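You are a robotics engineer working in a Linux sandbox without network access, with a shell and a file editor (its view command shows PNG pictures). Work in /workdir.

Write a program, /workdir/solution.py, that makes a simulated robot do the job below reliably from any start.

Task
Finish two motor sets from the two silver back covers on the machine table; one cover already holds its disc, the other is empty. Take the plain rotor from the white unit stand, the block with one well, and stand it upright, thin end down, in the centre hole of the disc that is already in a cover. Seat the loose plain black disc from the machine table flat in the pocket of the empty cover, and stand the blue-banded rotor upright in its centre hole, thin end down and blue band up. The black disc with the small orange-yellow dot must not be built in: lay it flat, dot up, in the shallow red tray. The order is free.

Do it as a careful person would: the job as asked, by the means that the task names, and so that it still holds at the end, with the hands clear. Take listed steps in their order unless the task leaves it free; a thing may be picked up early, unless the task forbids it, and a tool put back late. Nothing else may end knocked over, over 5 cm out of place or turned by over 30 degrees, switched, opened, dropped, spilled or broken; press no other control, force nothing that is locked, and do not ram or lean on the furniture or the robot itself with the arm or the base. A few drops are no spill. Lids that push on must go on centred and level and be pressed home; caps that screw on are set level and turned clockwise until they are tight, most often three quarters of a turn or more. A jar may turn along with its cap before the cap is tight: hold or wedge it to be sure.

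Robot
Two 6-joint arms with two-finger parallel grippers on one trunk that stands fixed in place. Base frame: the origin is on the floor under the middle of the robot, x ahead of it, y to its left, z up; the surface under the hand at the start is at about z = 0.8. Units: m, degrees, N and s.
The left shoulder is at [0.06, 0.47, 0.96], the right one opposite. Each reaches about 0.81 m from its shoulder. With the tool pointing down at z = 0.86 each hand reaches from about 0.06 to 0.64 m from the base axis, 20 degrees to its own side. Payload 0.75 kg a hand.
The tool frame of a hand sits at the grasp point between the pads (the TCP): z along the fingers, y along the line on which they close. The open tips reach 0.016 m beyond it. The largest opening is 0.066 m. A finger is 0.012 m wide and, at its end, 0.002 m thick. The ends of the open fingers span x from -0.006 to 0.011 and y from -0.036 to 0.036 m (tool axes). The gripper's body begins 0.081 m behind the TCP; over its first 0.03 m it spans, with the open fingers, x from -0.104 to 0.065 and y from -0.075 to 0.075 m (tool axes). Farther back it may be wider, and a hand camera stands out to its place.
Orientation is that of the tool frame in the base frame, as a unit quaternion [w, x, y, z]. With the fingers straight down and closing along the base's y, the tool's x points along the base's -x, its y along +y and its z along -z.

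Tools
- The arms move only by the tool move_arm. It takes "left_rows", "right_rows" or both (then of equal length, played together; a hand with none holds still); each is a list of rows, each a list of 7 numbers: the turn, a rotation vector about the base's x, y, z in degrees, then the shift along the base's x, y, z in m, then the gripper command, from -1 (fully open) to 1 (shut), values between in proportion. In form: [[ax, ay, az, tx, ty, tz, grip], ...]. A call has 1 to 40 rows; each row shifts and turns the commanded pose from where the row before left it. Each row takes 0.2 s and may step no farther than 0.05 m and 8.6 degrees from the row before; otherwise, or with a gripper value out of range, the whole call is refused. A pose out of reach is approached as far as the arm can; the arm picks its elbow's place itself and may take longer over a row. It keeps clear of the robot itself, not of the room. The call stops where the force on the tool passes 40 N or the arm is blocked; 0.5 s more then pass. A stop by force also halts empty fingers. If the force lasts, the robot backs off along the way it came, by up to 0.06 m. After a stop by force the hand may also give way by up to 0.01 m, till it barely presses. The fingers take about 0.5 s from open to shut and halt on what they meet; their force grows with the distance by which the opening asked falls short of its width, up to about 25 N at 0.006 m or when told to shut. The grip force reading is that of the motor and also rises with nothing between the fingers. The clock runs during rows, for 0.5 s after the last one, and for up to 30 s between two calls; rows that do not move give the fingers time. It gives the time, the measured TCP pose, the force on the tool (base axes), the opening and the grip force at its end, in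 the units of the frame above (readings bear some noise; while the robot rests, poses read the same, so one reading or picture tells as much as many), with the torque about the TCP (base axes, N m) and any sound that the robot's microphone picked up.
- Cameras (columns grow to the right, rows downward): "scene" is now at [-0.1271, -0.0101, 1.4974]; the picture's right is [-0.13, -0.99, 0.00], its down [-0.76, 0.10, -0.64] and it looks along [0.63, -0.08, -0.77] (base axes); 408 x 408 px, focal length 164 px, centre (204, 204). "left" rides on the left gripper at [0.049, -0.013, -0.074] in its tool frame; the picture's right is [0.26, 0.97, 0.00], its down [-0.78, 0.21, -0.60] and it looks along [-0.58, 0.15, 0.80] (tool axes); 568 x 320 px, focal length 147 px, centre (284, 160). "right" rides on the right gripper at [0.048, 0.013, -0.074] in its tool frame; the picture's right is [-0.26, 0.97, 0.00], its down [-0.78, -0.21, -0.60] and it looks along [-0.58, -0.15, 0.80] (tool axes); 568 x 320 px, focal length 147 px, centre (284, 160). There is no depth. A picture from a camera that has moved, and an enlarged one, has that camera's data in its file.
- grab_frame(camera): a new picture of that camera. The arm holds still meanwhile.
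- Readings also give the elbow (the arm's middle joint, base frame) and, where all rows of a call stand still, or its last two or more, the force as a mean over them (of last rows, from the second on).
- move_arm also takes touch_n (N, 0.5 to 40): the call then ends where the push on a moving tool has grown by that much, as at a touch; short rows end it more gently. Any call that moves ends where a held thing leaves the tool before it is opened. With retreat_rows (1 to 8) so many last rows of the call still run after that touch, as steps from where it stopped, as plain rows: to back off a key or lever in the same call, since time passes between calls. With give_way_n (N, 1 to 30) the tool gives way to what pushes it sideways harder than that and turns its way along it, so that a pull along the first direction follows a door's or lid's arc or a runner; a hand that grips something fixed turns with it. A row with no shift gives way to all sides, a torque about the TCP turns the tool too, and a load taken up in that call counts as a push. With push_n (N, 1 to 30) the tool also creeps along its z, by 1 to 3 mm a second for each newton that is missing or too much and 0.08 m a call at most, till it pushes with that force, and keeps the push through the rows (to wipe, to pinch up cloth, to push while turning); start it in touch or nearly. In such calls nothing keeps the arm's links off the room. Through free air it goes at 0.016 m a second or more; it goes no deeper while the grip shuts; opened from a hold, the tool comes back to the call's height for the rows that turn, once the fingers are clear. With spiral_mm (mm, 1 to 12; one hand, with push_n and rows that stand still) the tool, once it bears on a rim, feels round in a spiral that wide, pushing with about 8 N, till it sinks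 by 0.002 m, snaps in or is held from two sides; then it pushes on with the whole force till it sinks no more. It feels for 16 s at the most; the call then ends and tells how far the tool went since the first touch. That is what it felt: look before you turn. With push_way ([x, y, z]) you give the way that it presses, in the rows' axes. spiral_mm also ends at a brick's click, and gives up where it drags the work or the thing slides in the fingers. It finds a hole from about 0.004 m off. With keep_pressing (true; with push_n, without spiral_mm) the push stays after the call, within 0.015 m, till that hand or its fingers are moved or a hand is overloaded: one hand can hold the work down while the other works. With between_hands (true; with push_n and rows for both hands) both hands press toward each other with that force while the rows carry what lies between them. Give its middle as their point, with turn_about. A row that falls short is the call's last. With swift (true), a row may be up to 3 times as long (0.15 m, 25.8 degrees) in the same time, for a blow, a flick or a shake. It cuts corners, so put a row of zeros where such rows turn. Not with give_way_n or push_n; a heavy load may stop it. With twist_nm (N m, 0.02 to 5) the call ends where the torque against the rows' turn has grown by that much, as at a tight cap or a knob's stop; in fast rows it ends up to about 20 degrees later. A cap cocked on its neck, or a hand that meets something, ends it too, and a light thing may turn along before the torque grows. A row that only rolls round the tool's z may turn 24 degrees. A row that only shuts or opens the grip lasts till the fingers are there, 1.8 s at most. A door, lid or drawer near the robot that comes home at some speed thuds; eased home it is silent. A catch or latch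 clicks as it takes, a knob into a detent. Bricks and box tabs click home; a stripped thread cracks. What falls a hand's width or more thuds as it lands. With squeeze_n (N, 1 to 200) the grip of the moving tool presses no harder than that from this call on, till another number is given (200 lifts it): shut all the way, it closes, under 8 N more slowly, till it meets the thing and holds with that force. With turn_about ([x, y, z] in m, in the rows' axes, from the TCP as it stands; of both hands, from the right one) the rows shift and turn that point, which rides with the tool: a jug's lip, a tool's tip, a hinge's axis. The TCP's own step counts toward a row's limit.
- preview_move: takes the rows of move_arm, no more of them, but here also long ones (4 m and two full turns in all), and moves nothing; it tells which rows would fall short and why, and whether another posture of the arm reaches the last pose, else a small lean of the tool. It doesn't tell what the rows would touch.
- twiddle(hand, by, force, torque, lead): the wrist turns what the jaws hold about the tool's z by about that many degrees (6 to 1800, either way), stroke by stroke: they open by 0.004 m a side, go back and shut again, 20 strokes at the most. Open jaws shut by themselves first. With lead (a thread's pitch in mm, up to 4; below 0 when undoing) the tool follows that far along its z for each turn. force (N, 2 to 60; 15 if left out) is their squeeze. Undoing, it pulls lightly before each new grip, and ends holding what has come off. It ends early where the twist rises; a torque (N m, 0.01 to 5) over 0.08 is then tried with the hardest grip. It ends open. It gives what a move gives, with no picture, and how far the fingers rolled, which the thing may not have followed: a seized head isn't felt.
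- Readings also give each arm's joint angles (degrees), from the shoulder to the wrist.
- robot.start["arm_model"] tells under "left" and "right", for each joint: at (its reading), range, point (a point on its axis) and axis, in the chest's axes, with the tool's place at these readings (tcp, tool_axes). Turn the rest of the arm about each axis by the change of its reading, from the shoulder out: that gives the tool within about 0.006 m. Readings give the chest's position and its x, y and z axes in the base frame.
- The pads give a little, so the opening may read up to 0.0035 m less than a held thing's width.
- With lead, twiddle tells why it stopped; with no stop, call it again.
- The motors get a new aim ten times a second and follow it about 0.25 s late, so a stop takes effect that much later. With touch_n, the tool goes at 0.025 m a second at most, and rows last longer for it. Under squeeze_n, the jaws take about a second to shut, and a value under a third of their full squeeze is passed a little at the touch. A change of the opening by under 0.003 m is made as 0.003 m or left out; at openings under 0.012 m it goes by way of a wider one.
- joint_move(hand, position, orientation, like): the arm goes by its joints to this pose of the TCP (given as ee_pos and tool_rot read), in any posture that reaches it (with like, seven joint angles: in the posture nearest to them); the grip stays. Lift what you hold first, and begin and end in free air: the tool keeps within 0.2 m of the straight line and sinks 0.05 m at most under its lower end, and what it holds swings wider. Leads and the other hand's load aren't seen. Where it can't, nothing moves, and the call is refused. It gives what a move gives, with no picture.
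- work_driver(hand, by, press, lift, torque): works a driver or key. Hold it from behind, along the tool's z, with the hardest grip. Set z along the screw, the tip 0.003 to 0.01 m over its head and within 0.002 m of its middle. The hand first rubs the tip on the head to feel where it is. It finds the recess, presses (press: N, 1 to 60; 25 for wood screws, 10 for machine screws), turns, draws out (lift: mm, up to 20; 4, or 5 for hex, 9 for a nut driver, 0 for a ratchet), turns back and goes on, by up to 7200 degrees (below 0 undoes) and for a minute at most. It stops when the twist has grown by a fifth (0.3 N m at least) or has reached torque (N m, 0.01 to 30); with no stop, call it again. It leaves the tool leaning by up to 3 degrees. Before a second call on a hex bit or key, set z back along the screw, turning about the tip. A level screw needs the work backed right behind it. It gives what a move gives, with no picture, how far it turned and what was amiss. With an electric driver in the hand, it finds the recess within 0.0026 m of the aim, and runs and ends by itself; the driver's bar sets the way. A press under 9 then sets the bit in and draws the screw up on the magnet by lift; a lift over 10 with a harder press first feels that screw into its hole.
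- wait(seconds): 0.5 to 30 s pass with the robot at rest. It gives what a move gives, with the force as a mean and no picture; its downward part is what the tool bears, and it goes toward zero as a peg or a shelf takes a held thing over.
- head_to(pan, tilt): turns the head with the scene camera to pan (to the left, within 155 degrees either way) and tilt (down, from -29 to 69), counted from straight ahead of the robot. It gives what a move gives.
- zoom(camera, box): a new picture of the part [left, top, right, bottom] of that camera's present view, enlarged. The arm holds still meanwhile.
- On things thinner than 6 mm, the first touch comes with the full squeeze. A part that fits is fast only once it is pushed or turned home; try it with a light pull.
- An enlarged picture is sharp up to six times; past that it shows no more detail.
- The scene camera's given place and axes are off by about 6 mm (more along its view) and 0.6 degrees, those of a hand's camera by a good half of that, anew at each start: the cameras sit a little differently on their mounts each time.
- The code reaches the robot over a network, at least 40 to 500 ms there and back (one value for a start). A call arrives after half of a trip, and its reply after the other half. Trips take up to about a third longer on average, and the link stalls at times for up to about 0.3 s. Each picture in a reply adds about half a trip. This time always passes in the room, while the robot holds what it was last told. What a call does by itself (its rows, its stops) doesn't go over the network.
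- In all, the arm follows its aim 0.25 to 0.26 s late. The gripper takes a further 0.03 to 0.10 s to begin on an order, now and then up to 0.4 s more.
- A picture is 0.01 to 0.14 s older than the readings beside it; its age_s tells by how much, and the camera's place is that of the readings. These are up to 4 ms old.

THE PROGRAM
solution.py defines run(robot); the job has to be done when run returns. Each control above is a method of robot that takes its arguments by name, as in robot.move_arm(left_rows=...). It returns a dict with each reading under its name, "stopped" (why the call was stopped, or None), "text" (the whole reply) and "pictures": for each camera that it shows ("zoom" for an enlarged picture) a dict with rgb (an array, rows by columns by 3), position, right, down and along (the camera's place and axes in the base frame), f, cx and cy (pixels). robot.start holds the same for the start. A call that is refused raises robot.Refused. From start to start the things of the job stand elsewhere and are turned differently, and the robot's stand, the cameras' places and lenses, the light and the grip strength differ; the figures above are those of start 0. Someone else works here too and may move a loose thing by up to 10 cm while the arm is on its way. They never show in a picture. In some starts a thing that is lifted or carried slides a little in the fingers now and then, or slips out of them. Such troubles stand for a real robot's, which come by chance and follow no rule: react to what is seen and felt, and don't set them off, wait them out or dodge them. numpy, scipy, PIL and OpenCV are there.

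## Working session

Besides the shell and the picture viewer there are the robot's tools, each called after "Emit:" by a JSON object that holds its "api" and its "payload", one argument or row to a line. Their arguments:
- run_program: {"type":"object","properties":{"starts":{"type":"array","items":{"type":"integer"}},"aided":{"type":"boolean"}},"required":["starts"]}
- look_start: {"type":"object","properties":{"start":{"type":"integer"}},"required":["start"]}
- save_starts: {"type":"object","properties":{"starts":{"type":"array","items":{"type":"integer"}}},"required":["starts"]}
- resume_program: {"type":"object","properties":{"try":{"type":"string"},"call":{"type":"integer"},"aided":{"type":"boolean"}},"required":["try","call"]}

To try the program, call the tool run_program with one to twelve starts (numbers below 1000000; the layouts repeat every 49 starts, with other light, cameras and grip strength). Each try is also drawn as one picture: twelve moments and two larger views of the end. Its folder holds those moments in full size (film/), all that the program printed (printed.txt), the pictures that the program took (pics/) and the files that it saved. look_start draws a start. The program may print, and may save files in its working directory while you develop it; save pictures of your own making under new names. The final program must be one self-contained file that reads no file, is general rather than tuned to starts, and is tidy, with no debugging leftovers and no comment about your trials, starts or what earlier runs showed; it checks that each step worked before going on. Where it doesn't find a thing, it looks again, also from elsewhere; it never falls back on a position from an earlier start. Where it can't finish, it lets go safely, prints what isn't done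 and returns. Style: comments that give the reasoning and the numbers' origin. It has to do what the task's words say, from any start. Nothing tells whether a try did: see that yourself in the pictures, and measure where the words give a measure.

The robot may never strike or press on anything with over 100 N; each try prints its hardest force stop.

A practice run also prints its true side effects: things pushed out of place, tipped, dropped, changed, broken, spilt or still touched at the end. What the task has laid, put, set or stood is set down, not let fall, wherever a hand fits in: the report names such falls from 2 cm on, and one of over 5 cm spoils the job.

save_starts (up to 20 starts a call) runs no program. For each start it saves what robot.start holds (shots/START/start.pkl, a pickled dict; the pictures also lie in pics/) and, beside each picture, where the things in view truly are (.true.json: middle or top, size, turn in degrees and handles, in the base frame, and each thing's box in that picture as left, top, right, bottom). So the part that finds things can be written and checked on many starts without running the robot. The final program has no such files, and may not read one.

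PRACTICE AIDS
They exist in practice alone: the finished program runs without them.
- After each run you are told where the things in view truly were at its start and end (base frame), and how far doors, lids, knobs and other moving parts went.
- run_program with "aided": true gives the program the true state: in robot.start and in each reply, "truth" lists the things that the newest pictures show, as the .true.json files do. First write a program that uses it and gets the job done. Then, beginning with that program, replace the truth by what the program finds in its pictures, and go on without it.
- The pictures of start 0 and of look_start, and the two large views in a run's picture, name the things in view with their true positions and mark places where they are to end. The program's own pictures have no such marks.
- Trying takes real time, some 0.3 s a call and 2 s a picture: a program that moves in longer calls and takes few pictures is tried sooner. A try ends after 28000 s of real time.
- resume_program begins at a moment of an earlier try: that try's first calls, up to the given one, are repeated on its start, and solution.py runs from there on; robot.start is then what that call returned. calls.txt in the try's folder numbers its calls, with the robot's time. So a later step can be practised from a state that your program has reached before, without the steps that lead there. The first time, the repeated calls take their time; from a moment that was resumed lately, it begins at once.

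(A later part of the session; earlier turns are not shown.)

```bash
cd /workdir/dev; cat parts/50_arm.py parts/70_plans.py
```

```text
# ---------------------------------------------------------------- one arm

class Arm:
    """Where the tool truly is, and how to bring it somewhere in spite of the joints' friction.

    The joints read wrong by a fixed angle each (zero), the tool lies a little off even then
    (wander), and the camera sits a little off its place (mount). All three are in the belief.
    """

    # Friction holds a joint until the command leads it by this much, either way. The
    # shoulder's grows with its torque.
    PLAY = np.array([0.14, 0.45, 0.42, 0.18, 0.24, 0.2]) * DEG
    PLAY_PER_NM = np.array([0, 0.12, 0, 0.1, 0, 0]) * DEG
    # How far a joint sinks under a load's torque, and under the arm's own, which is mostly balanced.
    GIVE_PER_NM = np.array([0, 0.38, 0.2, 0.8, 0.5, 0.5]) * DEG
    OWN_GIVE_PER_NM = np.array([0, 0.19, 0.06, 0.8, 0.45, 0]) * DEG
    # At the start and after a stop the arm has already sunk below its command, which is not reported.
    FIRST_BIAS = spreads((0, 0, -5.6), (0.55, 0.95, 0))
    # A rotor is near the payload. Above about 11.3 N m (as Chain.torques counts them) the
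    # shoulder still holds and sinks, but no longer rises.
    SHOULDER_LIMIT = 10.7
    # A joint that is moved at all sticks again about this far from where it should.
    SCATTER = np.array([0.06, 0.11, 0.12, 0.2, 0.2, 0.18]) * DEG
    # Spreads, from the errors that the task states: 2 to 6 degrees at the tool, most of it
    # in the roll of the forearm; 3 mm and 0.3 degrees at the camera.
    ZERO = np.array([1.5, 1.0, 1.2, 3.5, 1.5, 1.5]) * DEG
    WANDER, MOUNT = spreads(1.2, 0.5), spreads(2.5, 0.3)

    def __init__(self, robot, belief, side):
        self.robot, self.belief, self.side = robot, belief, side
        self.chain = Chain(robot.start, side)
        self.keys = [(side, "zero"), (side, "wander"), (side, "mount")]
        for key, sigma in zip(self.keys, (self.ZERO, self.WANDER, self.MOUNT)):
            belief.reset(key, sigma)
        self.read_pose = self.command = self.reading(robot.start)
        self.mount = inverse(self.read_pose) @ View(robot.start["pictures"][side]).read_pose
        self.bias, self.friction, self.limit = self.FIRST_BIAS, np.ones(6), self.SHOULDER_LIMIT
        self.grip, self.held = -1.0, None
        self.note(robot.start)

    def reading(self, reply):
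        w, x, y, z = reply[self.side + "_tool_rot"]
        return frame(reply[self.side + "_ee_pos"], Rotation.from_quat([x, y, z, w]).as_matrix())

    def note(self, reply):
        pose = self.reading(reply)
        travel = np.linalg.norm(twist_between(self.read_pose, pose) * [1, 1, 1, 0.2, 0.2, 0.2])
        self.belief.fade(self.keys[1], np.exp(-travel / 0.25), self.WANDER)
        # The joints are reported to 0.1 degrees, which is a millimetre at the tool; the pose,
        # good to 0.1 mm and 0.07 degrees, supplies the finer part.
        rounded = np.radians(reply[self.side + "_joint angles"])[Chain.JOINTS]
        rough, jacobian = self.chain.jacobian(rounded)
        spread = np.diag(spreads(0.1, 0.07) ** 2) / (0.03 * DEG) ** 2
        self.joints = rounded + jacobian.T @ np.linalg.solve(jacobian @ jacobian.T + spread,
                                                             twist_between(rough, pose))
        self.read_pose = pose
        self.opening = reply[self.side + "_gripper_width"]

    def tool_at(self, joints):
        return nudged(self.chain.pose(joints + self.belief[self.keys[0]]), self.belief[self.keys[1]])

    @property
    def tool(self):
        return self.tool_at(self.joints)

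    @property
    def camera_in_tool(self):
        return nudged(self.mount, self.belief[self.keys[2]])

    def in_range(self, joints, leeway=0.0):
        low, high = self.chain.roomy.T
        return ((joints > low - leeway) & (joints < high + leeway)).all()

    def joints_for(self, goal, leeway=0.0):
        """The readings at which the tool truly is at the goal, or None if there are none."""
        joints = self.chain.solve(nudged(goal, -self.belief[self.keys[1]]))
        if joints is None:
            return None
        joints = joints - self.belief[self.keys[0]]
        return joints if self.in_range(joints, leeway) else None

    def torques(self, joints, thing=None):
        thing = thing or self.held
        return self.chain.torques(joints, thing.shape.MASS if thing else 0.0)

    def overload(self, joints, thing=None):
        """By how much the shoulder is too weak to rise here with a thing (or with what it holds)."""
        return sum(self.torques(joints, thing))[1] - self.limit

    def can_go(self, joints, onward):
        return onward[1] >= joints[1] or self.overload(joints) < 0

    def aim(self, joints, way=0.0):
        """The command that holds the joints at these readings, or draws them along a way."""
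        own, load = self.torques(joints)
        sag = self.OWN_GIVE_PER_NM * own + self.GIVE_PER_NM * load
        return joints - sag + way * self.friction * (self.PLAY + self.PLAY_PER_NM * np.abs(own + load))

    def send(self, aims):
        """Command these joint angles, a row each. The bias is a shift, and a turn in the tool's axes."""
        rows = []
        for aim in aims:
            goal = shifted(self.chain.pose(aim), self.bias[:3]) @ frame(axes=rot(self.bias[3:]))
            step = twist_between(self.command, goal)
            parts = int(max(np.linalg.norm(step[:3]) / 0.048, np.linalg.norm(step[3:]) / (8.3 * DEG))) + 1
            rows += [[*(step[3:] / parts / DEG).tolist(), *(step[:3] / parts).tolist(), self.grip]] * parts
            self.command = goal
        for first in range(0, len(rows), 40):
            reply = self.robot.move_arm(**{self.side + "_rows": rows[first:first + 40]})
            self.note(reply)
            if reply["stopped"]:
                self.command, self.bias = self.read_pose, self.FIRST_BIAS
                raise Trouble(f"the {self.side} arm stopped: {reply['stopped']}")

    def follow(self, path, learn=True):
        """Go through these joint readings.

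        Each joint's command leads it by its play and its sag. At the end the lead is taken
        back, or the joint would creep on. What is still missing then corrects the lead.
        """
        path = np.vstack([self.joints, path])
        ways = np.tanh(np.diff(path, axis=0) / (0.01 * DEG))
        aims = [self.aim(joints, way) for joints, way in zip(path[1:], ways)]
        self.send([self.aim(path[0], 0.8 * ways[0]), *aims, aims[-1], self.aim(path[-1])])
        short = (path[-1] - self.joints) * np.abs(ways[-1])
        if short[1] < -1.5 * DEG and self.overload(self.joints) > -1.5:     # it stalls sooner than thought
            self.limit += min(0, self.overload(self.joints) - 0.4)
        elif learn:
            if np.abs(path[-1] - path[0]).max() < 2 * DEG:  # the sag is unchanged, so doubt the friction too
                play = np.abs(aims[-1] - self.aim(path[-1])) + 0.1 * DEG
                self.friction = np.clip(self.friction + 0.25 * ways[-1] * short / play, 0.7, 1.4)
                short = 0.6 * short
            twist, most = self.chain.jacobian(self.joints)[1] @ (0.7 * short), spreads(20, 3)
            self.bias = np.clip(self.bias + np.r_[twist[:3], twist[3:] @ self.read_pose[:3, :3]], -most, most)

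    def miss(self, joints, part, goal):
        """What a part (a frame in the tool) lacks of a goal, as a twist, and its Jacobian.

        Discs and rotors are round, so a turn about the part's z does not count as a miss.
        """
        tool, jacobian = self.tool_at(joints), self.chain.jacobian(joints + self.belief[self.keys[0]])[1]
        pose = tool @ part
        jacobian[:3] += np.cross(jacobian[3:].T, pose[:3, 3] - tool[:3, 3]).T
        return np.r_[goal[:3, 3] - pose[:3, 3], np.cross(pose[:3, 2], goal[:3, 2])], jacobian

    def step_by(self, chosen, error, jacobian, tolerance):
        """The step of some joints that best removes an error, and what it is expected to leave."""
        error, rates = error / tolerance, jacobian * chosen / tolerance[:, None]
        step = np.linalg.solve(rates.T @ rates + np.eye(6) / (3 * DEG) ** 2, rates.T @ error)
        return step, ((error - rates @ step) ** 2).sum() + ((rates * self.SCATTER) ** 2).sum()

    def line(self, part, goal, step=10 * MM, tolerance=spreads(0.1, (0.1, 0.1, 3)), learn=True):
        """Bring a part straight to a goal. Where the shoulder cannot rise, the hand swings
        round the part's axis, which lets the elbow do the lifting."""
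        start = self.tool @ part
        twist = self.miss(self.joints, part, goal)[0]
        count = int(max(np.linalg.norm(twist[:3]) / step, np.linalg.norm(twist[3:]) / (3 * DEG))) + 1
        path = [self.joints]
        for k in range(count):
            waypoint = nudged(start, twist * (k + 1) / count)
            for chosen in (1, 1, 1, 1, 1, 1), (1, 0, 1, 1, 1, 1):
                joints = path[-1]
                for _ in range(3):
                    joints = joints + self.step_by(chosen, *self.miss(joints, part, waypoint), tolerance)[0]
                if self.can_go(path[-1], joints):
                    break
            if not self.in_range(joints, 10 * DEG):
                raise Trouble(f"the {self.side} arm does not reach")
            path.append(joints)
        self.follow(path[1:], learn)

    def shift(self, shift, **options):
        part = upright_at(self.tool)
        self.line(part, shifted(self.tool @ part, shift), **options)

    def edge_toward(self, part, goal, tolerance):
        """A small move, by those joints whose help is worth more than their scatter."""
        miss = self.miss(self.joints, part, goal)
        options = [self.step_by(chosen, *miss, tolerance) for chosen in itertools.product((0, 1), repeat=6)][1:]
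        ends = (self.joints + step for step, _ in sorted(options, key=lambda option: option[1]))
        self.follow([next(end for end in ends if self.can_go(self.joints, end))])

    def settle(self, part, goal, tolerance, tries=6):
        """Correct until a part is within the tolerance of its goal; whether it is."""
        for count in range(tries + 1):
            error = self.miss(self.joints, part, goal)[0] / tolerance
            if max(np.hypot(*error[:2]), np.abs(error[2:]).max()) < 1:
                return True
            if count < tries:
                self.edge_toward(part, goal, tolerance)
        return False

    def arc(self, part):
        """How a part moves for each unit that the shoulder alone raises it."""
        rates = self.miss(self.joints, part, self.tool)[1][:3, 1]
        return rates / rates[2]

    def dip(self, part, goal):
        """Lower a part to a goal's height by the shoulder alone, on its known arc.

        Two joints never break free together, and the part would stray by 2 mm on the way.
        """
        error, jacobian = self.miss(self.joints, part, goal)
        self.follow([self.joints + np.eye(6)[1] * max(error[2] / jacobian[2, 1], 0.1 * DEG)], learn=False)

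    def set_jaws(self, opening):
        """Open to a width, or shut with 0. The command is linear from 66 mm to nothing."""
        self.grip = float(np.clip(1 - opening / (33 * MM), -1, 1))
        self.send([self.aim(self.joints)] * 4)


# ---------------------------------------------------------------- choosing grips and ways

HEADINGS = [rot(angle * DEG * UP) for angle in range(0, 360, 15)]
RIM_BELOW_TIPS = 2.5 * MM   # a gripped disc stands out this far below the fingertips


def is_disc(thing):
    return thing.family is Disc


def is_lying(thing, pose):
    return not is_disc(thing) and abs(pose[2, 2]) < 0.5


def opening_for(thing):
    """Discs need the whole opening; a rotor gets 7 mm a side, which fits between neighbours."""
    return 66 * MM if is_disc(thing) else 2 * Rotor.RADIUS + 14 * MM


def grips_of(thing):
    """Tool poses in a thing's frame, the jaws along its y, each with a penalty in mm of room."""
    grips = []
    if is_disc(thing):
        for lean in (5, 15, 25, 35, 45):    # leaning reaches farther, but holds less of the rim
            axes = attitude(0, lean * DEG)
            lowest = axes @ [Gripper.TIP_X[1], 0, Gripper.TIP]
            contact = axes @ [(1.2 + lean / 15) * MM, 0, Gripper.TIP]
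            place = -contact[0], 0, RIM_BELOW_TIPS - Disc.THICKNESS - lowest[2]
            grips.append((frame(place, axes), 0.15 * abs(lean - 12)))
        return grips
    # A rotor is held at its centre of mass, 5 mm up the body. At about 50 degrees of lean the
    # camera sees the foot and the hole, and the hand's body clears the rotor's top.
    for lean in (40, 45, 50, 55, 60, 65, 75, 90, 110):
        axes = attitude(0, lean * DEG)
        grips.append((frame(5 * MM * UP - axes @ [0, 0, 3 * MM], axes), 0.1 * abs(lean - 48) + 0.25 * max(0, lean - 55)))
    return grips


def way_out(thing, pose, tool):
    """The shift that takes the open fingers just clear of a thing."""
    if is_disc(thing):
        return 15 * MM * UP
    return 42 * MM * UP if is_lying(thing, pose) else -52 * MM * tool[:3, 2]


class Berth:
    """Where a thing is to be set down: poses whose places count from an anchor, if there is one."""

    def __init__(self, anchor, poses, touching=(), rise=35 * MM):
        self.anchor, self.poses, self.touching, self.rise = anchor, poses, touching, rise

    def pose(self, choice, height=0.0):
        return shifted(choice, (self.anchor.place if self.anchor else 0) + height * UP)


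class Planner:
    """Picks hands, grips and ways by the room that they leave."""

    AMPLE, LEAST = 15 * MM, -2 * MM     # a neighbour that is nudged by 2 mm comes to no harm

    def __init__(self, world):
        self.world, self.tried = world, collections.Counter()

    def room(self, arm, joints, opening, load=None, touching=(), floor=0.0):
        """The least gap between the arm and the things. load is (thing, its pose in the tool).

        Fingers and load may touch the things named. Unknown things on the table (racks, a scale)
        are flat, so a floor above the table keeps the arm off them.
        """
        tool, (_, axis_points, _) = arm.tool_at(joints), arm.chain.forward(joints)
        shares = np.linspace(0, 1, 7)[:, None]
        links = np.vstack([axis_points[2] + shares * (axis_points[4] - axis_points[2]),
                           apply(tool, np.outer([-0.15, -0.18], UP))])
        body = np.vstack([np.c_[apply(tool, Gripper.BODY[:, :3]), Gripper.BODY[:, 3]],
                          np.c_[links, np.full(len(links), 42 * MM)]])
        hand = Gripper.fingers(opening)
        if load:
            hand = np.vstack([hand, apply(load[1], load[0].shape.surface())])
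        hand = apply(tool, hand)
        gaps = [(body[:, 2] - body[:, 3]).min() - TABLE_Z - 22 * MM, hand[:, 2].min() - floor]
        for thing in self.world.things:
            pose = thing.pose if thing.is_known else thing.last_pose
            if pose is None or (load and thing is load[0]):
                continue
            into = inverse(pose)
            gaps.append((thing.shape.gap(apply(into, body[:, :3])) - body[:, 3]).min())
            if thing not in touching and np.linalg.norm((pose - tool)[:3, 3]) < 0.3:
                gaps.append(thing.shape.gap(apply(into, hand)).min())
        return min(gaps)

    @staticmethod
    def strain(joints, tool):
        """What counts against a posture (in mm of room): a straight elbow or wrist, long rolls,
        and a hand that points back from beyond the parts, where the machine's controls are."""
        _, _, elbow, roll, bend, spin = np.abs(joints) / DEG
        return (6 * max(0, 2 - elbow / 24) + 8 * max(0, 1.8 - bend / 20) + roll / 35 + spin / 60
                + 10 * max(0, -tool[0, 2]))

    def merit(self, arm, thing, pose, grip, rise, touching, taking):
        """Room at a grip on a thing in this pose (mm), less the strain of the posture."""
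        tool = pose @ grip
        out = way_out(thing, pose, tool)
        postures = [arm.joints_for(shifted(tool, shift)) for shift in (0, out, rise * UP)]
        if any(joints is None for joints in postures):
            return -np.inf
        load = None if taking else (thing, inverse(grip))
        room = self.room(arm, postures[0], opening_for(thing), load, (thing, *touching))
        if room < self.LEAST:
            return -np.inf
        overload = arm.overload(postures[0], thing)
        strain = self.strain(postures[0], tool) + 3 * max(0, overload + 0.5)
        if not (taking or is_disc(thing) or is_lying(thing, pose)):     # the head has to see it from the side
            sight = unit((pose - self.world.eyes[None].pose)[:3, 3] * [1, 1, 0])
            strain += 15 * max(0, 0.8 - abs(np.cross(sight, tool[:3, 0] * [1, 1, 0] / np.hypot(*tool[:2, 0]))[2]))
        if overload > -0.3 and not is_lying(thing, pose):   # to swing round it the hand must be aslant
            aslant = np.cross(unit((tool[:3, 3] - arm.chain.shoulder) * [1, 1, 0]), tool[:3, 2])[2]
            strain += 30 * max(0, 0.4 - abs(aslant))
        return min(room, self.AMPLE) / MM - strain

    def best_stance(self, arm, thing, grip):
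        """The turn about the thing's own axis from which it is best taken: (merit, turn)."""
        pose = thing.pose
        turns = [np.eye(3)] if is_lying(thing, pose) else HEADINGS
        return max(((self.merit(arm, thing, pose @ frame(axes=turn), grip, 45 * MM, (), True), frame(axes=turn))
                    for turn in turns), key=lambda option: option[0])

    def best_choice(self, arm, thing, grip, berth):
        """The pose of a berth that is best reached with a grip: (merit, pose)."""
        return max(((self.merit(arm, thing, berth.pose(choice), grip, berth.rise, berth.touching, False), choice)
                    for choice in berth.poses), key=lambda option: option[0], default=(-np.inf, None))

    def transfer(self, thing, berth):
        """The best (arm, grip, stance) to bring a thing to a berth in one go, or None.

        The harder end of the way counts most, and a grip that has failed before counts less.
        """
        options = []
        for arm, (number, (grip, penalty)) in itertools.product(self.world.arms, enumerate(grips_of(thing))):
            taking, stance = self.best_stance(arm, thing, grip)
            setting = self.best_choice(arm, thing, grip, berth)[0] if taking > -np.inf else -np.inf
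            if setting > -np.inf:
                key = thing, arm, number
                merit = 0.7 * min(taking, setting) + 0.15 * (taking + setting) - penalty - 2 * self.tried[key]
                options.append((merit, key, (arm, grip, stance)))
        if not options:
            return None
        _, key, plan = max(options, key=lambda option: option[0])
        self.tried[key] += 1
        return plan

    def pointer(self, places, touching):
        """The arm and the tool's axes with which the fingertips best reach all these places."""
        options = []
        for arm, turn, lean in itertools.product(self.world.arms, HEADINGS, (5, 20, 35)):
            axes = turn @ attitude(0, lean * DEG)
            postures = [arm.joints_for(frame(place, axes) @ inverse(Gripper.POINT)) for place in places]
            if all(joints is not None for joints in postures):
                room = min(self.AMPLE, *(self.room(arm, joints, 0, touching=touching) for joints in postures))
                if room > self.LEAST:
                    options.append((room / MM - self.strain(postures[0], axes) - 0.1 * lean, (arm, axes)))
        if not options:
            raise Trouble("no fingertip gets there")
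        return max(options, key=lambda option: option[0])[1]

    def spare_berth(self, thing):
        """Free places on the table between the arms, where either hand can take a thing again."""
        turns = HEADINGS if is_disc(thing) else HEADINGS[::2]
        places = itertools.product((0.34, 0.38, 0.42), np.arange(-0.2, 0.21, 0.04), [0])
        poses = (frame(place, turn) @ thing.family.resting
                 for place in sorted(places, key=lambda place: np.hypot(place[0] - 0.36, place[1])) for turn in turns)
        free = (pose for pose in poses if self.world.is_free(thing, pose, 25 * MM))
        return Berth(None, list(itertools.islice(free, 3 * len(turns))))

    def rise_to_clear(self, thing):
        """How far a held thing has to go straight up to be free of the table and its neighbours."""
        for rise in np.arange(0, 80, 5) * MM:
            if (thing.lowest + rise > TABLE_Z + 35 * MM
                    and self.world.is_free(thing, shifted(thing.pose, rise * UP), 15 * MM)):
                break
        return rise

    def free_room(self, arm, joints, floor=10 * MM):
        load = (arm.held, arm.held.local) if arm.held else None
        return self.room(arm, joints, arm.opening, load, floor=TABLE_Z + floor)

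    def relieve(self, arm):
        """Draw a load in with wrist and elbow until the shoulder can lift it."""
        steps = np.array([(0, 0, *step, 0) for step in itertools.product((-1, 0, 1), (-4, 0, 4), (-3, 0, 3))]) * DEG
        path, least = [arm.joints], min(self.free_room(arm, arm.joints, 25 * MM), 15 * MM) - 2 * MM
        while arm.overload(path[-1]) > -0.2:
            now = arm.overload(path[-1])
            lighter = (joints for joints in sorted(path[-1] + steps, key=arm.overload)
                       if arm.overload(joints) < now - 0.01 and arm.in_range(joints, 3 * DEG))
            onward = next((joints for joints in lighter if self.free_room(arm, joints, 25 * MM) > least), None)
            if onward is None:
                break
            path.append(onward)
        if len(path) > 1:
            arm.follow(path[1:])

    def travel(self, arm, goal):
        """Go by the joints, raising the shoulder at either end no more than the way needs."""
        if arm.held:
            self.relieve(arm)
        start, end = arm.joints, arm.joints_for(goal, 10 * DEG)
        if end is None:
            raise Trouble(f"the {arm.side} arm does not reach")
        ends = np.array([arm.tool[:3, 3], goal[:3, 3]])
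        at_ends = np.array([self.free_room(arm, start), self.free_room(arm, end)])
        shoulder, best = np.eye(6)[1] * DEG, (-np.inf, None)
        for first, last in sorted(itertools.product((0, 3, 6, 10, 15, 22, 30), repeat=2), key=sum):
            corners, path, spare = [start, start - first * shoulder, end - last * shoulder, end], [start], np.inf
            for a, b in zip(corners, corners[1:]):      # rows of 4 degrees a joint, 2 at the arm's root
                count = int(np.ceil(np.abs((b - a) / [2, 2, 2.5, 4, 4, 5]).max() / DEG))
                path += [a + (b - a) * (k + 1) / count for k in range(count)]
            for before, joints in zip(path, path[1:]):  # 25 mm to spare, or less close to an end that has less
                away = np.linalg.norm(ends - arm.tool_at(joints)[:3, 3], axis=1)
                spare = min(spare, self.free_room(arm, joints) - min(25 * MM, *(at_ends + 0.25 * away - 3 * MM)),
                            np.inf if arm.can_go(before, joints) else -14 * MM)
                if spare < best[0]:
                    break
            best = max(best, (spare, path[1:]), key=lambda option: option[0])
            if spare >= 0:
                break
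        if best[0] < -15 * MM:
            raise Trouble(f"the {arm.side} arm has no clear way")
        arm.follow(best[1])
```

```bash
cd /workdir/dev; cat parts/60_world.py
```

```text
# ---------------------------------------------------------------- seeing the things

class Thing:
    """A part with its pose: on the table, in a hand (holder), or in a cover or the tray (host).

    It moves with its holder or host. Its correction is in its own axes.
    """

    def __init__(self, belief, name, shape):
        self.belief, self.name, self.bare_shape = belief, name, shape
        self.family = next(kind for kind in (Disc, Cover, Rotor, Stand, Tray) if issubclass(shape, kind))
        self.base = self.holder = self.host = self.last_pose = None
        self.is_seated = False      # a disc that is known to lie flat in its cover's pocket
        self.is_shy = False         # a hand's camera has found it where the head did not

    def put(self, pose, sigma, holder=None, host=None):
        self.holder, self.host, self.is_shy = holder, host, False
        self.base = inverse(self.carrier_pose) @ pose
        self.belief.reset(self.name, sigma)

    def lose(self):
        """Its place is no longer known. It may only be hidden, so the arms keep off where it stood."""
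        if self.holder:
            self.holder.held = None
        self.last_pose = None if self.holder else self.pose
        self.base = self.holder = self.host = None

    @property
    def in_cover(self):
        return self.host is not None and self.host.family is Cover

    @property
    def shape(self):
        return SeatedDisc if self.family is Disc and self.in_cover else self.bare_shape

    @property
    def is_known(self):
        return self.base is not None

    @property
    def local(self):
        twist = self.belief[self.name]
        return self.base @ frame(twist[:3], rot(twist[3:]))

    @property
    def keys(self):
        carrier = self.holder or self.host
        return [self.name] + (carrier.keys if carrier else [])

    @property
    def carrier_pose(self):
        return self.holder.tool if self.holder else self.host.pose if self.host else np.eye(4)

    @property
    def pose(self):
        return self.carrier_pose @ self.local

    @property
    def place(self):
        return self.pose[:3, 3]

    @property
    def lowest(self):
        return apply(self.pose, self.shape.surface())[:, 2].min()

    def sliding(self, shift_mm, turn_degrees):
        """Spread of a move over the table, in the thing's axes."""
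        upward = np.abs(self.pose[2, :3]).round()
        return spreads(shift_mm * (1 - upward), turn_degrees * upward)


class Eye:
    """A camera; it takes enlarged pictures of given places."""

    def __init__(self, robot, belief, arm, arms):
        self.robot, self.belief, self.arm, self.arms_in_view = robot, belief, arm, [arm] if arm else arms
        self.name = arm.side if arm else "scene"
        self.whole = View(robot.start["pictures"][self.name])
        self.keys = arm.keys if arm else ["scene"]
        if not arm:
            belief.reset("scene", spreads((6, 6, 10), 0.6))     # as the task states

    @property
    def pose(self):
        if self.arm:
            return self.arm.tool @ self.arm.camera_in_tool
        twist = self.belief["scene"]
        return self.whole.read_pose @ frame(twist[:3], rot(twist[3:]))

    def bounds(self, points):
        """Corners of the part of the whole picture in which these points lie."""
        pixels = np.clip(self.whole.project(apply(inverse(self.pose), points)), 0, self.whole.size)
        return pixels.min(0), pixels.max(0)

    def zoom(self, corner, size):
        return self.robot.zoom(camera=self.name, box=np.r_[corner, corner + size].tolist())["pictures"]["zoom"]

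    def masked(self, view):
        """The view with those fingers marked that are nearer than what they hold."""
        view.hidden[:] = 0
        for arm in self.arms_in_view:
            tool = inverse(self.pose) @ arm.tool
            for finger in Gripper.on_both(Gripper.HULL, arm.opening):
                if np.linalg.norm(apply(tool, finger).mean(0)) < np.linalg.norm(tool[:3, 3]):
                    hull = cv2.convexHull(np.rint(view.project(apply(tool, finger))).astype(np.int32))
                    cv2.fillConvexPoly(view.hidden, hull, 1)
                    cv2.polylines(view.hidden, [hull], True, 1, thickness=9)
        return view

    def close_up(self, points, margin):
        """The points with a margin (px of the whole picture), enlarged six times at the most."""
        low, high = self.bounds(points)
        size = self.whole.size * np.clip(((high - low + 2 * margin) / self.whole.size).max(), 1 / 6, 1)
        return self.masked(View(self.zoom(np.clip((low + high - size) / 2, 0, self.whole.size - size), size)))

    def panorama(self, points):
        """Enlarged tiles joined to one picture; each is scaled to the whole picture's exposure."""
        size = self.whole.size // (2 if self.arm else 6)
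        low, high = self.bounds(points)
        counts = np.clip(np.ceil((high - low) / size), 1, self.whole.size // size).astype(int)
        first = np.clip((low + high - counts * size) // 2, 0, self.whole.size - counts * size).astype(int)
        whole = self.robot.grab_frame(camera=self.name)["pictures"][self.name]["rgb"]
        corners = [first + size * [i, j] for j in range(counts[1]) for i in range(counts[0])]
        tiles = [self.zoom(corner, size) for corner in corners]
        parts = [tile["rgb"] * whole[v:v + size[1], u:u + size[0]].mean() / tile["rgb"].mean()
                 for tile, (u, v) in zip(tiles, corners)]
        rows = [np.hstack(parts[k:k + counts[0]]) for k in range(0, len(parts), counts[0])]
        return self.masked(View({**tiles[0], "rgb": np.vstack(rows).astype(np.float32)}))


class World:
    """The arms, the cameras and the things, and all looking."""

    # The part of the table that is searched: what the hands can reach, in cells of 12 cm.
    CELLS = np.array(list(itertools.product(np.arange(0.27, 0.8, 0.12), np.arange(-0.48, 0.49, 0.12), [0])))

    def __init__(self, robot):
        self.belief = belief = Belief()
        self.arms = [Arm(robot, belief, side) for side in ("right", "left")]
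        self.eyes = {arm: Eye(robot, belief, arm, self.arms) for arm in [None] + self.arms}
        self.measured = set()
        self.things = [Thing(belief, name, shape) for name, shape in (
            ("stand", Stand), ("tray", Tray), ("filled cover", Cover), ("empty cover", EmptyCover),
            ("built-in disc", Disc), ("plain disc", Disc), ("dotted disc", Disc),
            ("plain rotor", Rotor), ("blue-banded rotor", BlueRotor))]
        (self.stand, self.tray, self.filled_cover, self.empty_cover, self.built_in_disc,
         self.plain_disc, self.dotted_disc, self.plain_rotor, self.blue_rotor) = self.things
        self.built_in_disc.is_seated = True

    def known(self, *left_out):
        return [thing for thing in self.things if thing.is_known and thing not in left_out]

    def with_contents(self, thing):
        return [thing] + [part for part in self.things if part.host is thing]

    def lose(self, thing):
        for part in reversed(self.with_contents(thing)):
            part.lose()

    def screens(self, thing):
        """The neighbours that may hide part of a thing."""
        return [(inverse(other.pose) @ thing.pose, other.shape.cylinders) for other in self.known(thing)
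                if len(other.shape.cylinders) and np.linalg.norm(other.place - thing.place) < 0.25]

    def expect(self, eye, thing):
        """The thing's pose before a camera: as a function of the belief, its blocks, and its spread."""
        def pose_of():
            return inverse(eye.pose) @ thing.pose
        keys = list(dict.fromkeys(eye.keys + thing.keys))
        jacobian = self.belief.linearise(pose_of, keys)[1]
        return pose_of, keys, jacobian @ self.belief.cov @ jacobian.T

    def match(self, view, eye, thing):
        """The thing's outline fitted near where it is believed to be, or None if it is not there."""
        pose_of, _, spread = self.expect(eye, thing)
        screens = self.screens(thing)
        fit = best_fit(view, lambda pose: thing.shape.edges(pose, screens), pose_of(), spread, thing.shape.misfit)
        return fit if fit and fit.support > 0.5 and fit.surprise < 5.5 else None

    def measure(self, view, eye, thing):
        fit = self.match(view, eye, thing)
        if fit:
            self.belief.update(*self.expect(eye, thing)[:2], fit)
        return fit

    def sweep(self, view, eye, shape):
        """Poses on the table at which the picture looks like the shape, the likeliest first."""
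        camera, found = eye.pose, []
        for cell, yaw in itertools.product(self.CELLS, shape.yaws):
            pose = inverse(camera) @ frame(cell, rot(yaw * UP)) @ shape.resting
            rows = shape.edges(pose)[::2]
            _, pixels, normals, looks = in_picture(view, rows, pose, anywhere=True)
            if pose[2, 3] < 0.1 or len(pixels) < len(rows):
                continue
            per_metre = view.f / pose[2, 3]
            scores, shifts = view.score_shifts(pixels, normals, looks, 0.07 * per_metre, 2.5, 3)
            best = np.unravel_index(scores.argmax(), scores.shape)
            rates = view.pixel_rates(pose[None, :3, 3], pose[:3, 3])[0, :, :3] @ camera[:2, :3].T
            pose = shifted(camera @ pose, np.r_[np.linalg.solve(rates, shifts[best]), 0])
            if shape.has_colour(view, inverse(camera) @ pose):
                found.append((scores[best], pose))
        distinct = []
        for _, pose in sorted(found, key=lambda entry: -entry[0]):
            if len(distinct) < 8 and all(np.linalg.norm((pose - other)[:3, 3]) > 0.02 for other in distinct):
                distinct.append(pose)
        return distinct

    def in_view(self, arm, thing, view=None):
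        """The outline points of a thing and its contents that a camera should see, in its frame."""
        eye, points = self.eyes[arm], []
        view = view or eye.masked(eye.whole)
        for part in self.with_contents(thing):
            pose = inverse(eye.pose) @ part.pose
            points.append(in_picture(view, part.shape.edges(pose, self.screens(part)), pose)[0])
        return np.vstack(points)

    def look(self, arm, thing):
        """Measure a thing with a hand's camera, or the head's; whether it shows where it should.

        What a hand holds is measured in the same picture, which ties the two together best.
        So is what a cover holds, which shows that the cover is there as well as its outline does.
        """
        eye, points = self.eyes[arm], self.in_view(arm, thing)
        if len(points) < 20:
            return False
        pose_of, _, spread = self.expect(eye, thing)
        rates = eye.whole.pixel_rates(points, pose_of()[:3, 3])
        margin = 3 + 3 * np.sqrt(np.einsum("nki,ij,nkj->nk", rates, spread, rates).max())
        view = eye.close_up(apply(eye.pose, points), margin)
        shows = any([self.measure(view, eye, part) for part in self.with_contents(thing)])
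        for load in self.known(thing):
            if load.holder and len(self.in_view(arm, load, view)) > 0.6 * len(self.in_view(arm, load)):
                self.measure(view, eye, load)
        return shows

    def confirm(self, arm, thing):
        """Look at a thing that may have shifted; a wider second look comes before giving it up.

        False if it is out of the camera's view.
        """
        if len(self.in_view(arm, thing)) < 20:
            return False
        for doubt in (1, 5):
            if thing.holder:    # the pads fix it across the jaws; it can slide and swing between them
                self.belief.loosen(thing.name, doubt * spreads((1.5, 0.15, 1.5), (0.8, 2.5, 0)))
            else:
                self.belief.loosen(thing.name, doubt * thing.sliding(1.5, 1.5))
            if self.look(arm, thing):
                return True
        if not thing.holder:
            self.lose(thing)
        raise Trouble(f"the {self.eyes[arm].name} camera does not show the {thing.name} where it should be")

    def look_round(self, arm, count, *left_out):
        """Measure the things nearest to a hand. They are its landmarks and its obstacles."""
        near = sorted((thing for thing in self.known(self.tray, *left_out) if not (thing.holder or thing.host)),
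                      key=lambda thing: np.linalg.norm(thing.place - arm.tool[:3, 3]))
        for thing in near:
            if count and self.look(arm, thing):
                count -= 1

    def measure_fingers(self, arm):
        """Find the camera's true place on the hand from where it sees the fingertips, once."""
        def pose_of():
            return inverse(arm.camera_in_tool)
        if arm in self.measured:
            return
        rows, eye, keys = Gripper.outline(arm.opening), self.eyes[arm], arm.keys[2:]
        view = eye.close_up(apply(arm.tool, rows[:, :3]), 10)
        view.hidden[:] = 0
        pose, jacobian = self.belief.linearise(pose_of, keys)
        fit = best_fit(view, lambda _: rows, pose, jacobian @ self.belief.cov @ jacobian.T)
        if fit and fit.support > 0.8:
            self.belief.update(pose_of, keys, fit)
            self.measured.add(arm)

    def is_free(self, thing, pose, least):
        """Whether a disc or rotor at this pose would be at least so far from all other things."""
        return thing.family not in (Disc, Rotor) or all(
            other.shape.gap(apply(inverse(other.pose) @ pose, thing.shape.surface())).min() > least
            for other in self.known(thing))

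    def is_itself(self, view, thing, pose):
        """Tell look-alikes apart by their colour, the dot, the band, and the disc in the cover."""
        if not thing.shape.has_colour(view, pose, self.screens(thing)):
            return False
        if thing in (self.plain_disc, self.dotted_disc):    # the dot is a fiftieth of the face
            return (view.share("yellow", apply(pose, Disc.spots)) > 0.006) == (thing is self.dotted_disc)
        if thing is self.plain_rotor:
            return not BlueRotor.has_colour(view, pose)
        if thing is self.filled_cover and thing.last_pose is None:
            return view.share("black", apply(pose @ Cover.seat, Disc.spots)) > 0.35
        return True

    def whereabouts(self, view, eye, thing):
        """Groups of guesses for a missing thing: (pose, host, how far it may slide, whether it may slope).

        A thing that has fallen may lie aslant on another. That is the last thing to suppose.
        """
        covers = [cover for cover in (self.filled_cover, self.empty_cover) if cover.is_known]
        if thing.is_seated:
            own = self.filled_cover if thing is self.built_in_disc else self.empty_cover
            yield [(own.pose @ Cover.seat, own, 1.5, False)] if own.is_known else []
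            return
        if thing.family is Rotor:
            yield [(cover.pose @ Rotor.on_foot, cover, 0.7, False) for cover in covers]
            yield [(self.stand.pose @ Stand.seat, None, 8, False)] if self.stand.is_known else []
        swept = [(pose, None) for pose in self.sweep(view, eye, thing.shape)]
        if thing.family is Disc and self.tray.is_known:
            swept = [(shifted(pose, Tray.FLOOR * UP), self.tray) if Tray.holds(inverse(self.tray.pose) @ pose)
                     else (pose, None) for pose, _ in swept]
        yield [(pose, host, 8, False) for pose, host in swept if self.is_free(thing, pose, -8 * MM)]
        if thing.family is Disc:
            yield [(shifted(cover.pose @ Cover.seat, 5 * MM * UP), cover, 8, True) for cover in covers]
        if thing.family is Rotor:   # with its foot only in the disc, a rotor leans by 17 degrees
            yield [(cover.pose @ frame(Cover.FLOOR * UP, rot(axis * 17 * DEG)) @ Rotor.on_foot, cover, 3, True)
                   for cover in covers for axis in circle(10)]
        if thing.family in (Disc, Rotor):
            yield [(shifted(pose, 8 * MM * UP), host, 8, True) for pose, host in swept]

    def find(self, view, eye, thing):
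        """Search a picture for a thing whose place is not known."""
        def suppose(pose, host, play, slopes):
            thing.put(pose, spreads(0.3, 0.2), host=host)
            self.belief.loosen(thing.name, thing.sliding(play, 0.75 * play))
            if slopes:
                self.belief.loosen(thing.name, spreads(4 if host else 8, (8, 8, 0)))

        def is_credible(fit):
            """At more than 1.5 mm a pixel, clutter fits an outline too."""
            place = (eye.pose @ fit.pose)[:3, 3]
            return (fit.pose[2, 3] / view.f < 1.5 * MM and self.is_itself(view, thing, fit.pose)
                    and all(np.linalg.norm(place - other.place) > 0.035
                            for other in self.known(thing) if other.family is thing.family))

        for group in self.whereabouts(view, eye, thing):
            found = []
            for guess in group:
                suppose(*guess)
                fit = self.match(view, eye, thing)
                if fit and is_credible(fit):
                    away = 0 if thing.last_pose is None else np.linalg.norm((guess[0] - thing.last_pose)[:3, 3])
                    found.append((fit.support - 0.01 * fit.surprise ** 2 - away, guess, fit))
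            thing.base = thing.host = None
            if found:
                _, (*guess, slopes), fit = max(found, key=lambda entry: entry[0])
                suppose(*guess, slopes)
                if not thing.in_cover:      # the guess is from this same picture, so it is no knowledge
                    self.belief.loosen(thing.name, thing.sliding(100, 30))
                self.belief.update(*self.expect(eye, thing)[:2], fit)
                if slopes:      # one view does not settle that
                    self.belief.loosen(thing.name, spreads(4, (5, 5, 0)))
                thing.is_shy = eye.arm is not None
                return

    def survey(self, arm=None, recheck=True):
        """Search the table from the head or from a hand for what is missing. With recheck, each
        thing is first looked for at its last place, unless its neighbours hide most of it."""
        eye = self.eyes[arm]
        view = eye.panorama(self.CELLS + TABLE_Z * UP)
        for thing in self.things if recheck else ():
            if thing.is_known and thing.shape is not SeatedDisc:
                pose = inverse(eye.pose) @ thing.pose
                is_bare = len(thing.shape.edges(pose, self.screens(thing))) > 0.6 * len(thing.shape.edges(pose))
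                if not thing.in_cover:
                    self.belief.loosen(thing.name, thing.sliding(2, 2))
                if not self.measure(view, eye, thing) and is_bare and not thing.is_shy:
                    self.lose(thing)
        for thing in self.things:
            if not thing.is_known:
                self.find(view, eye, thing)
```

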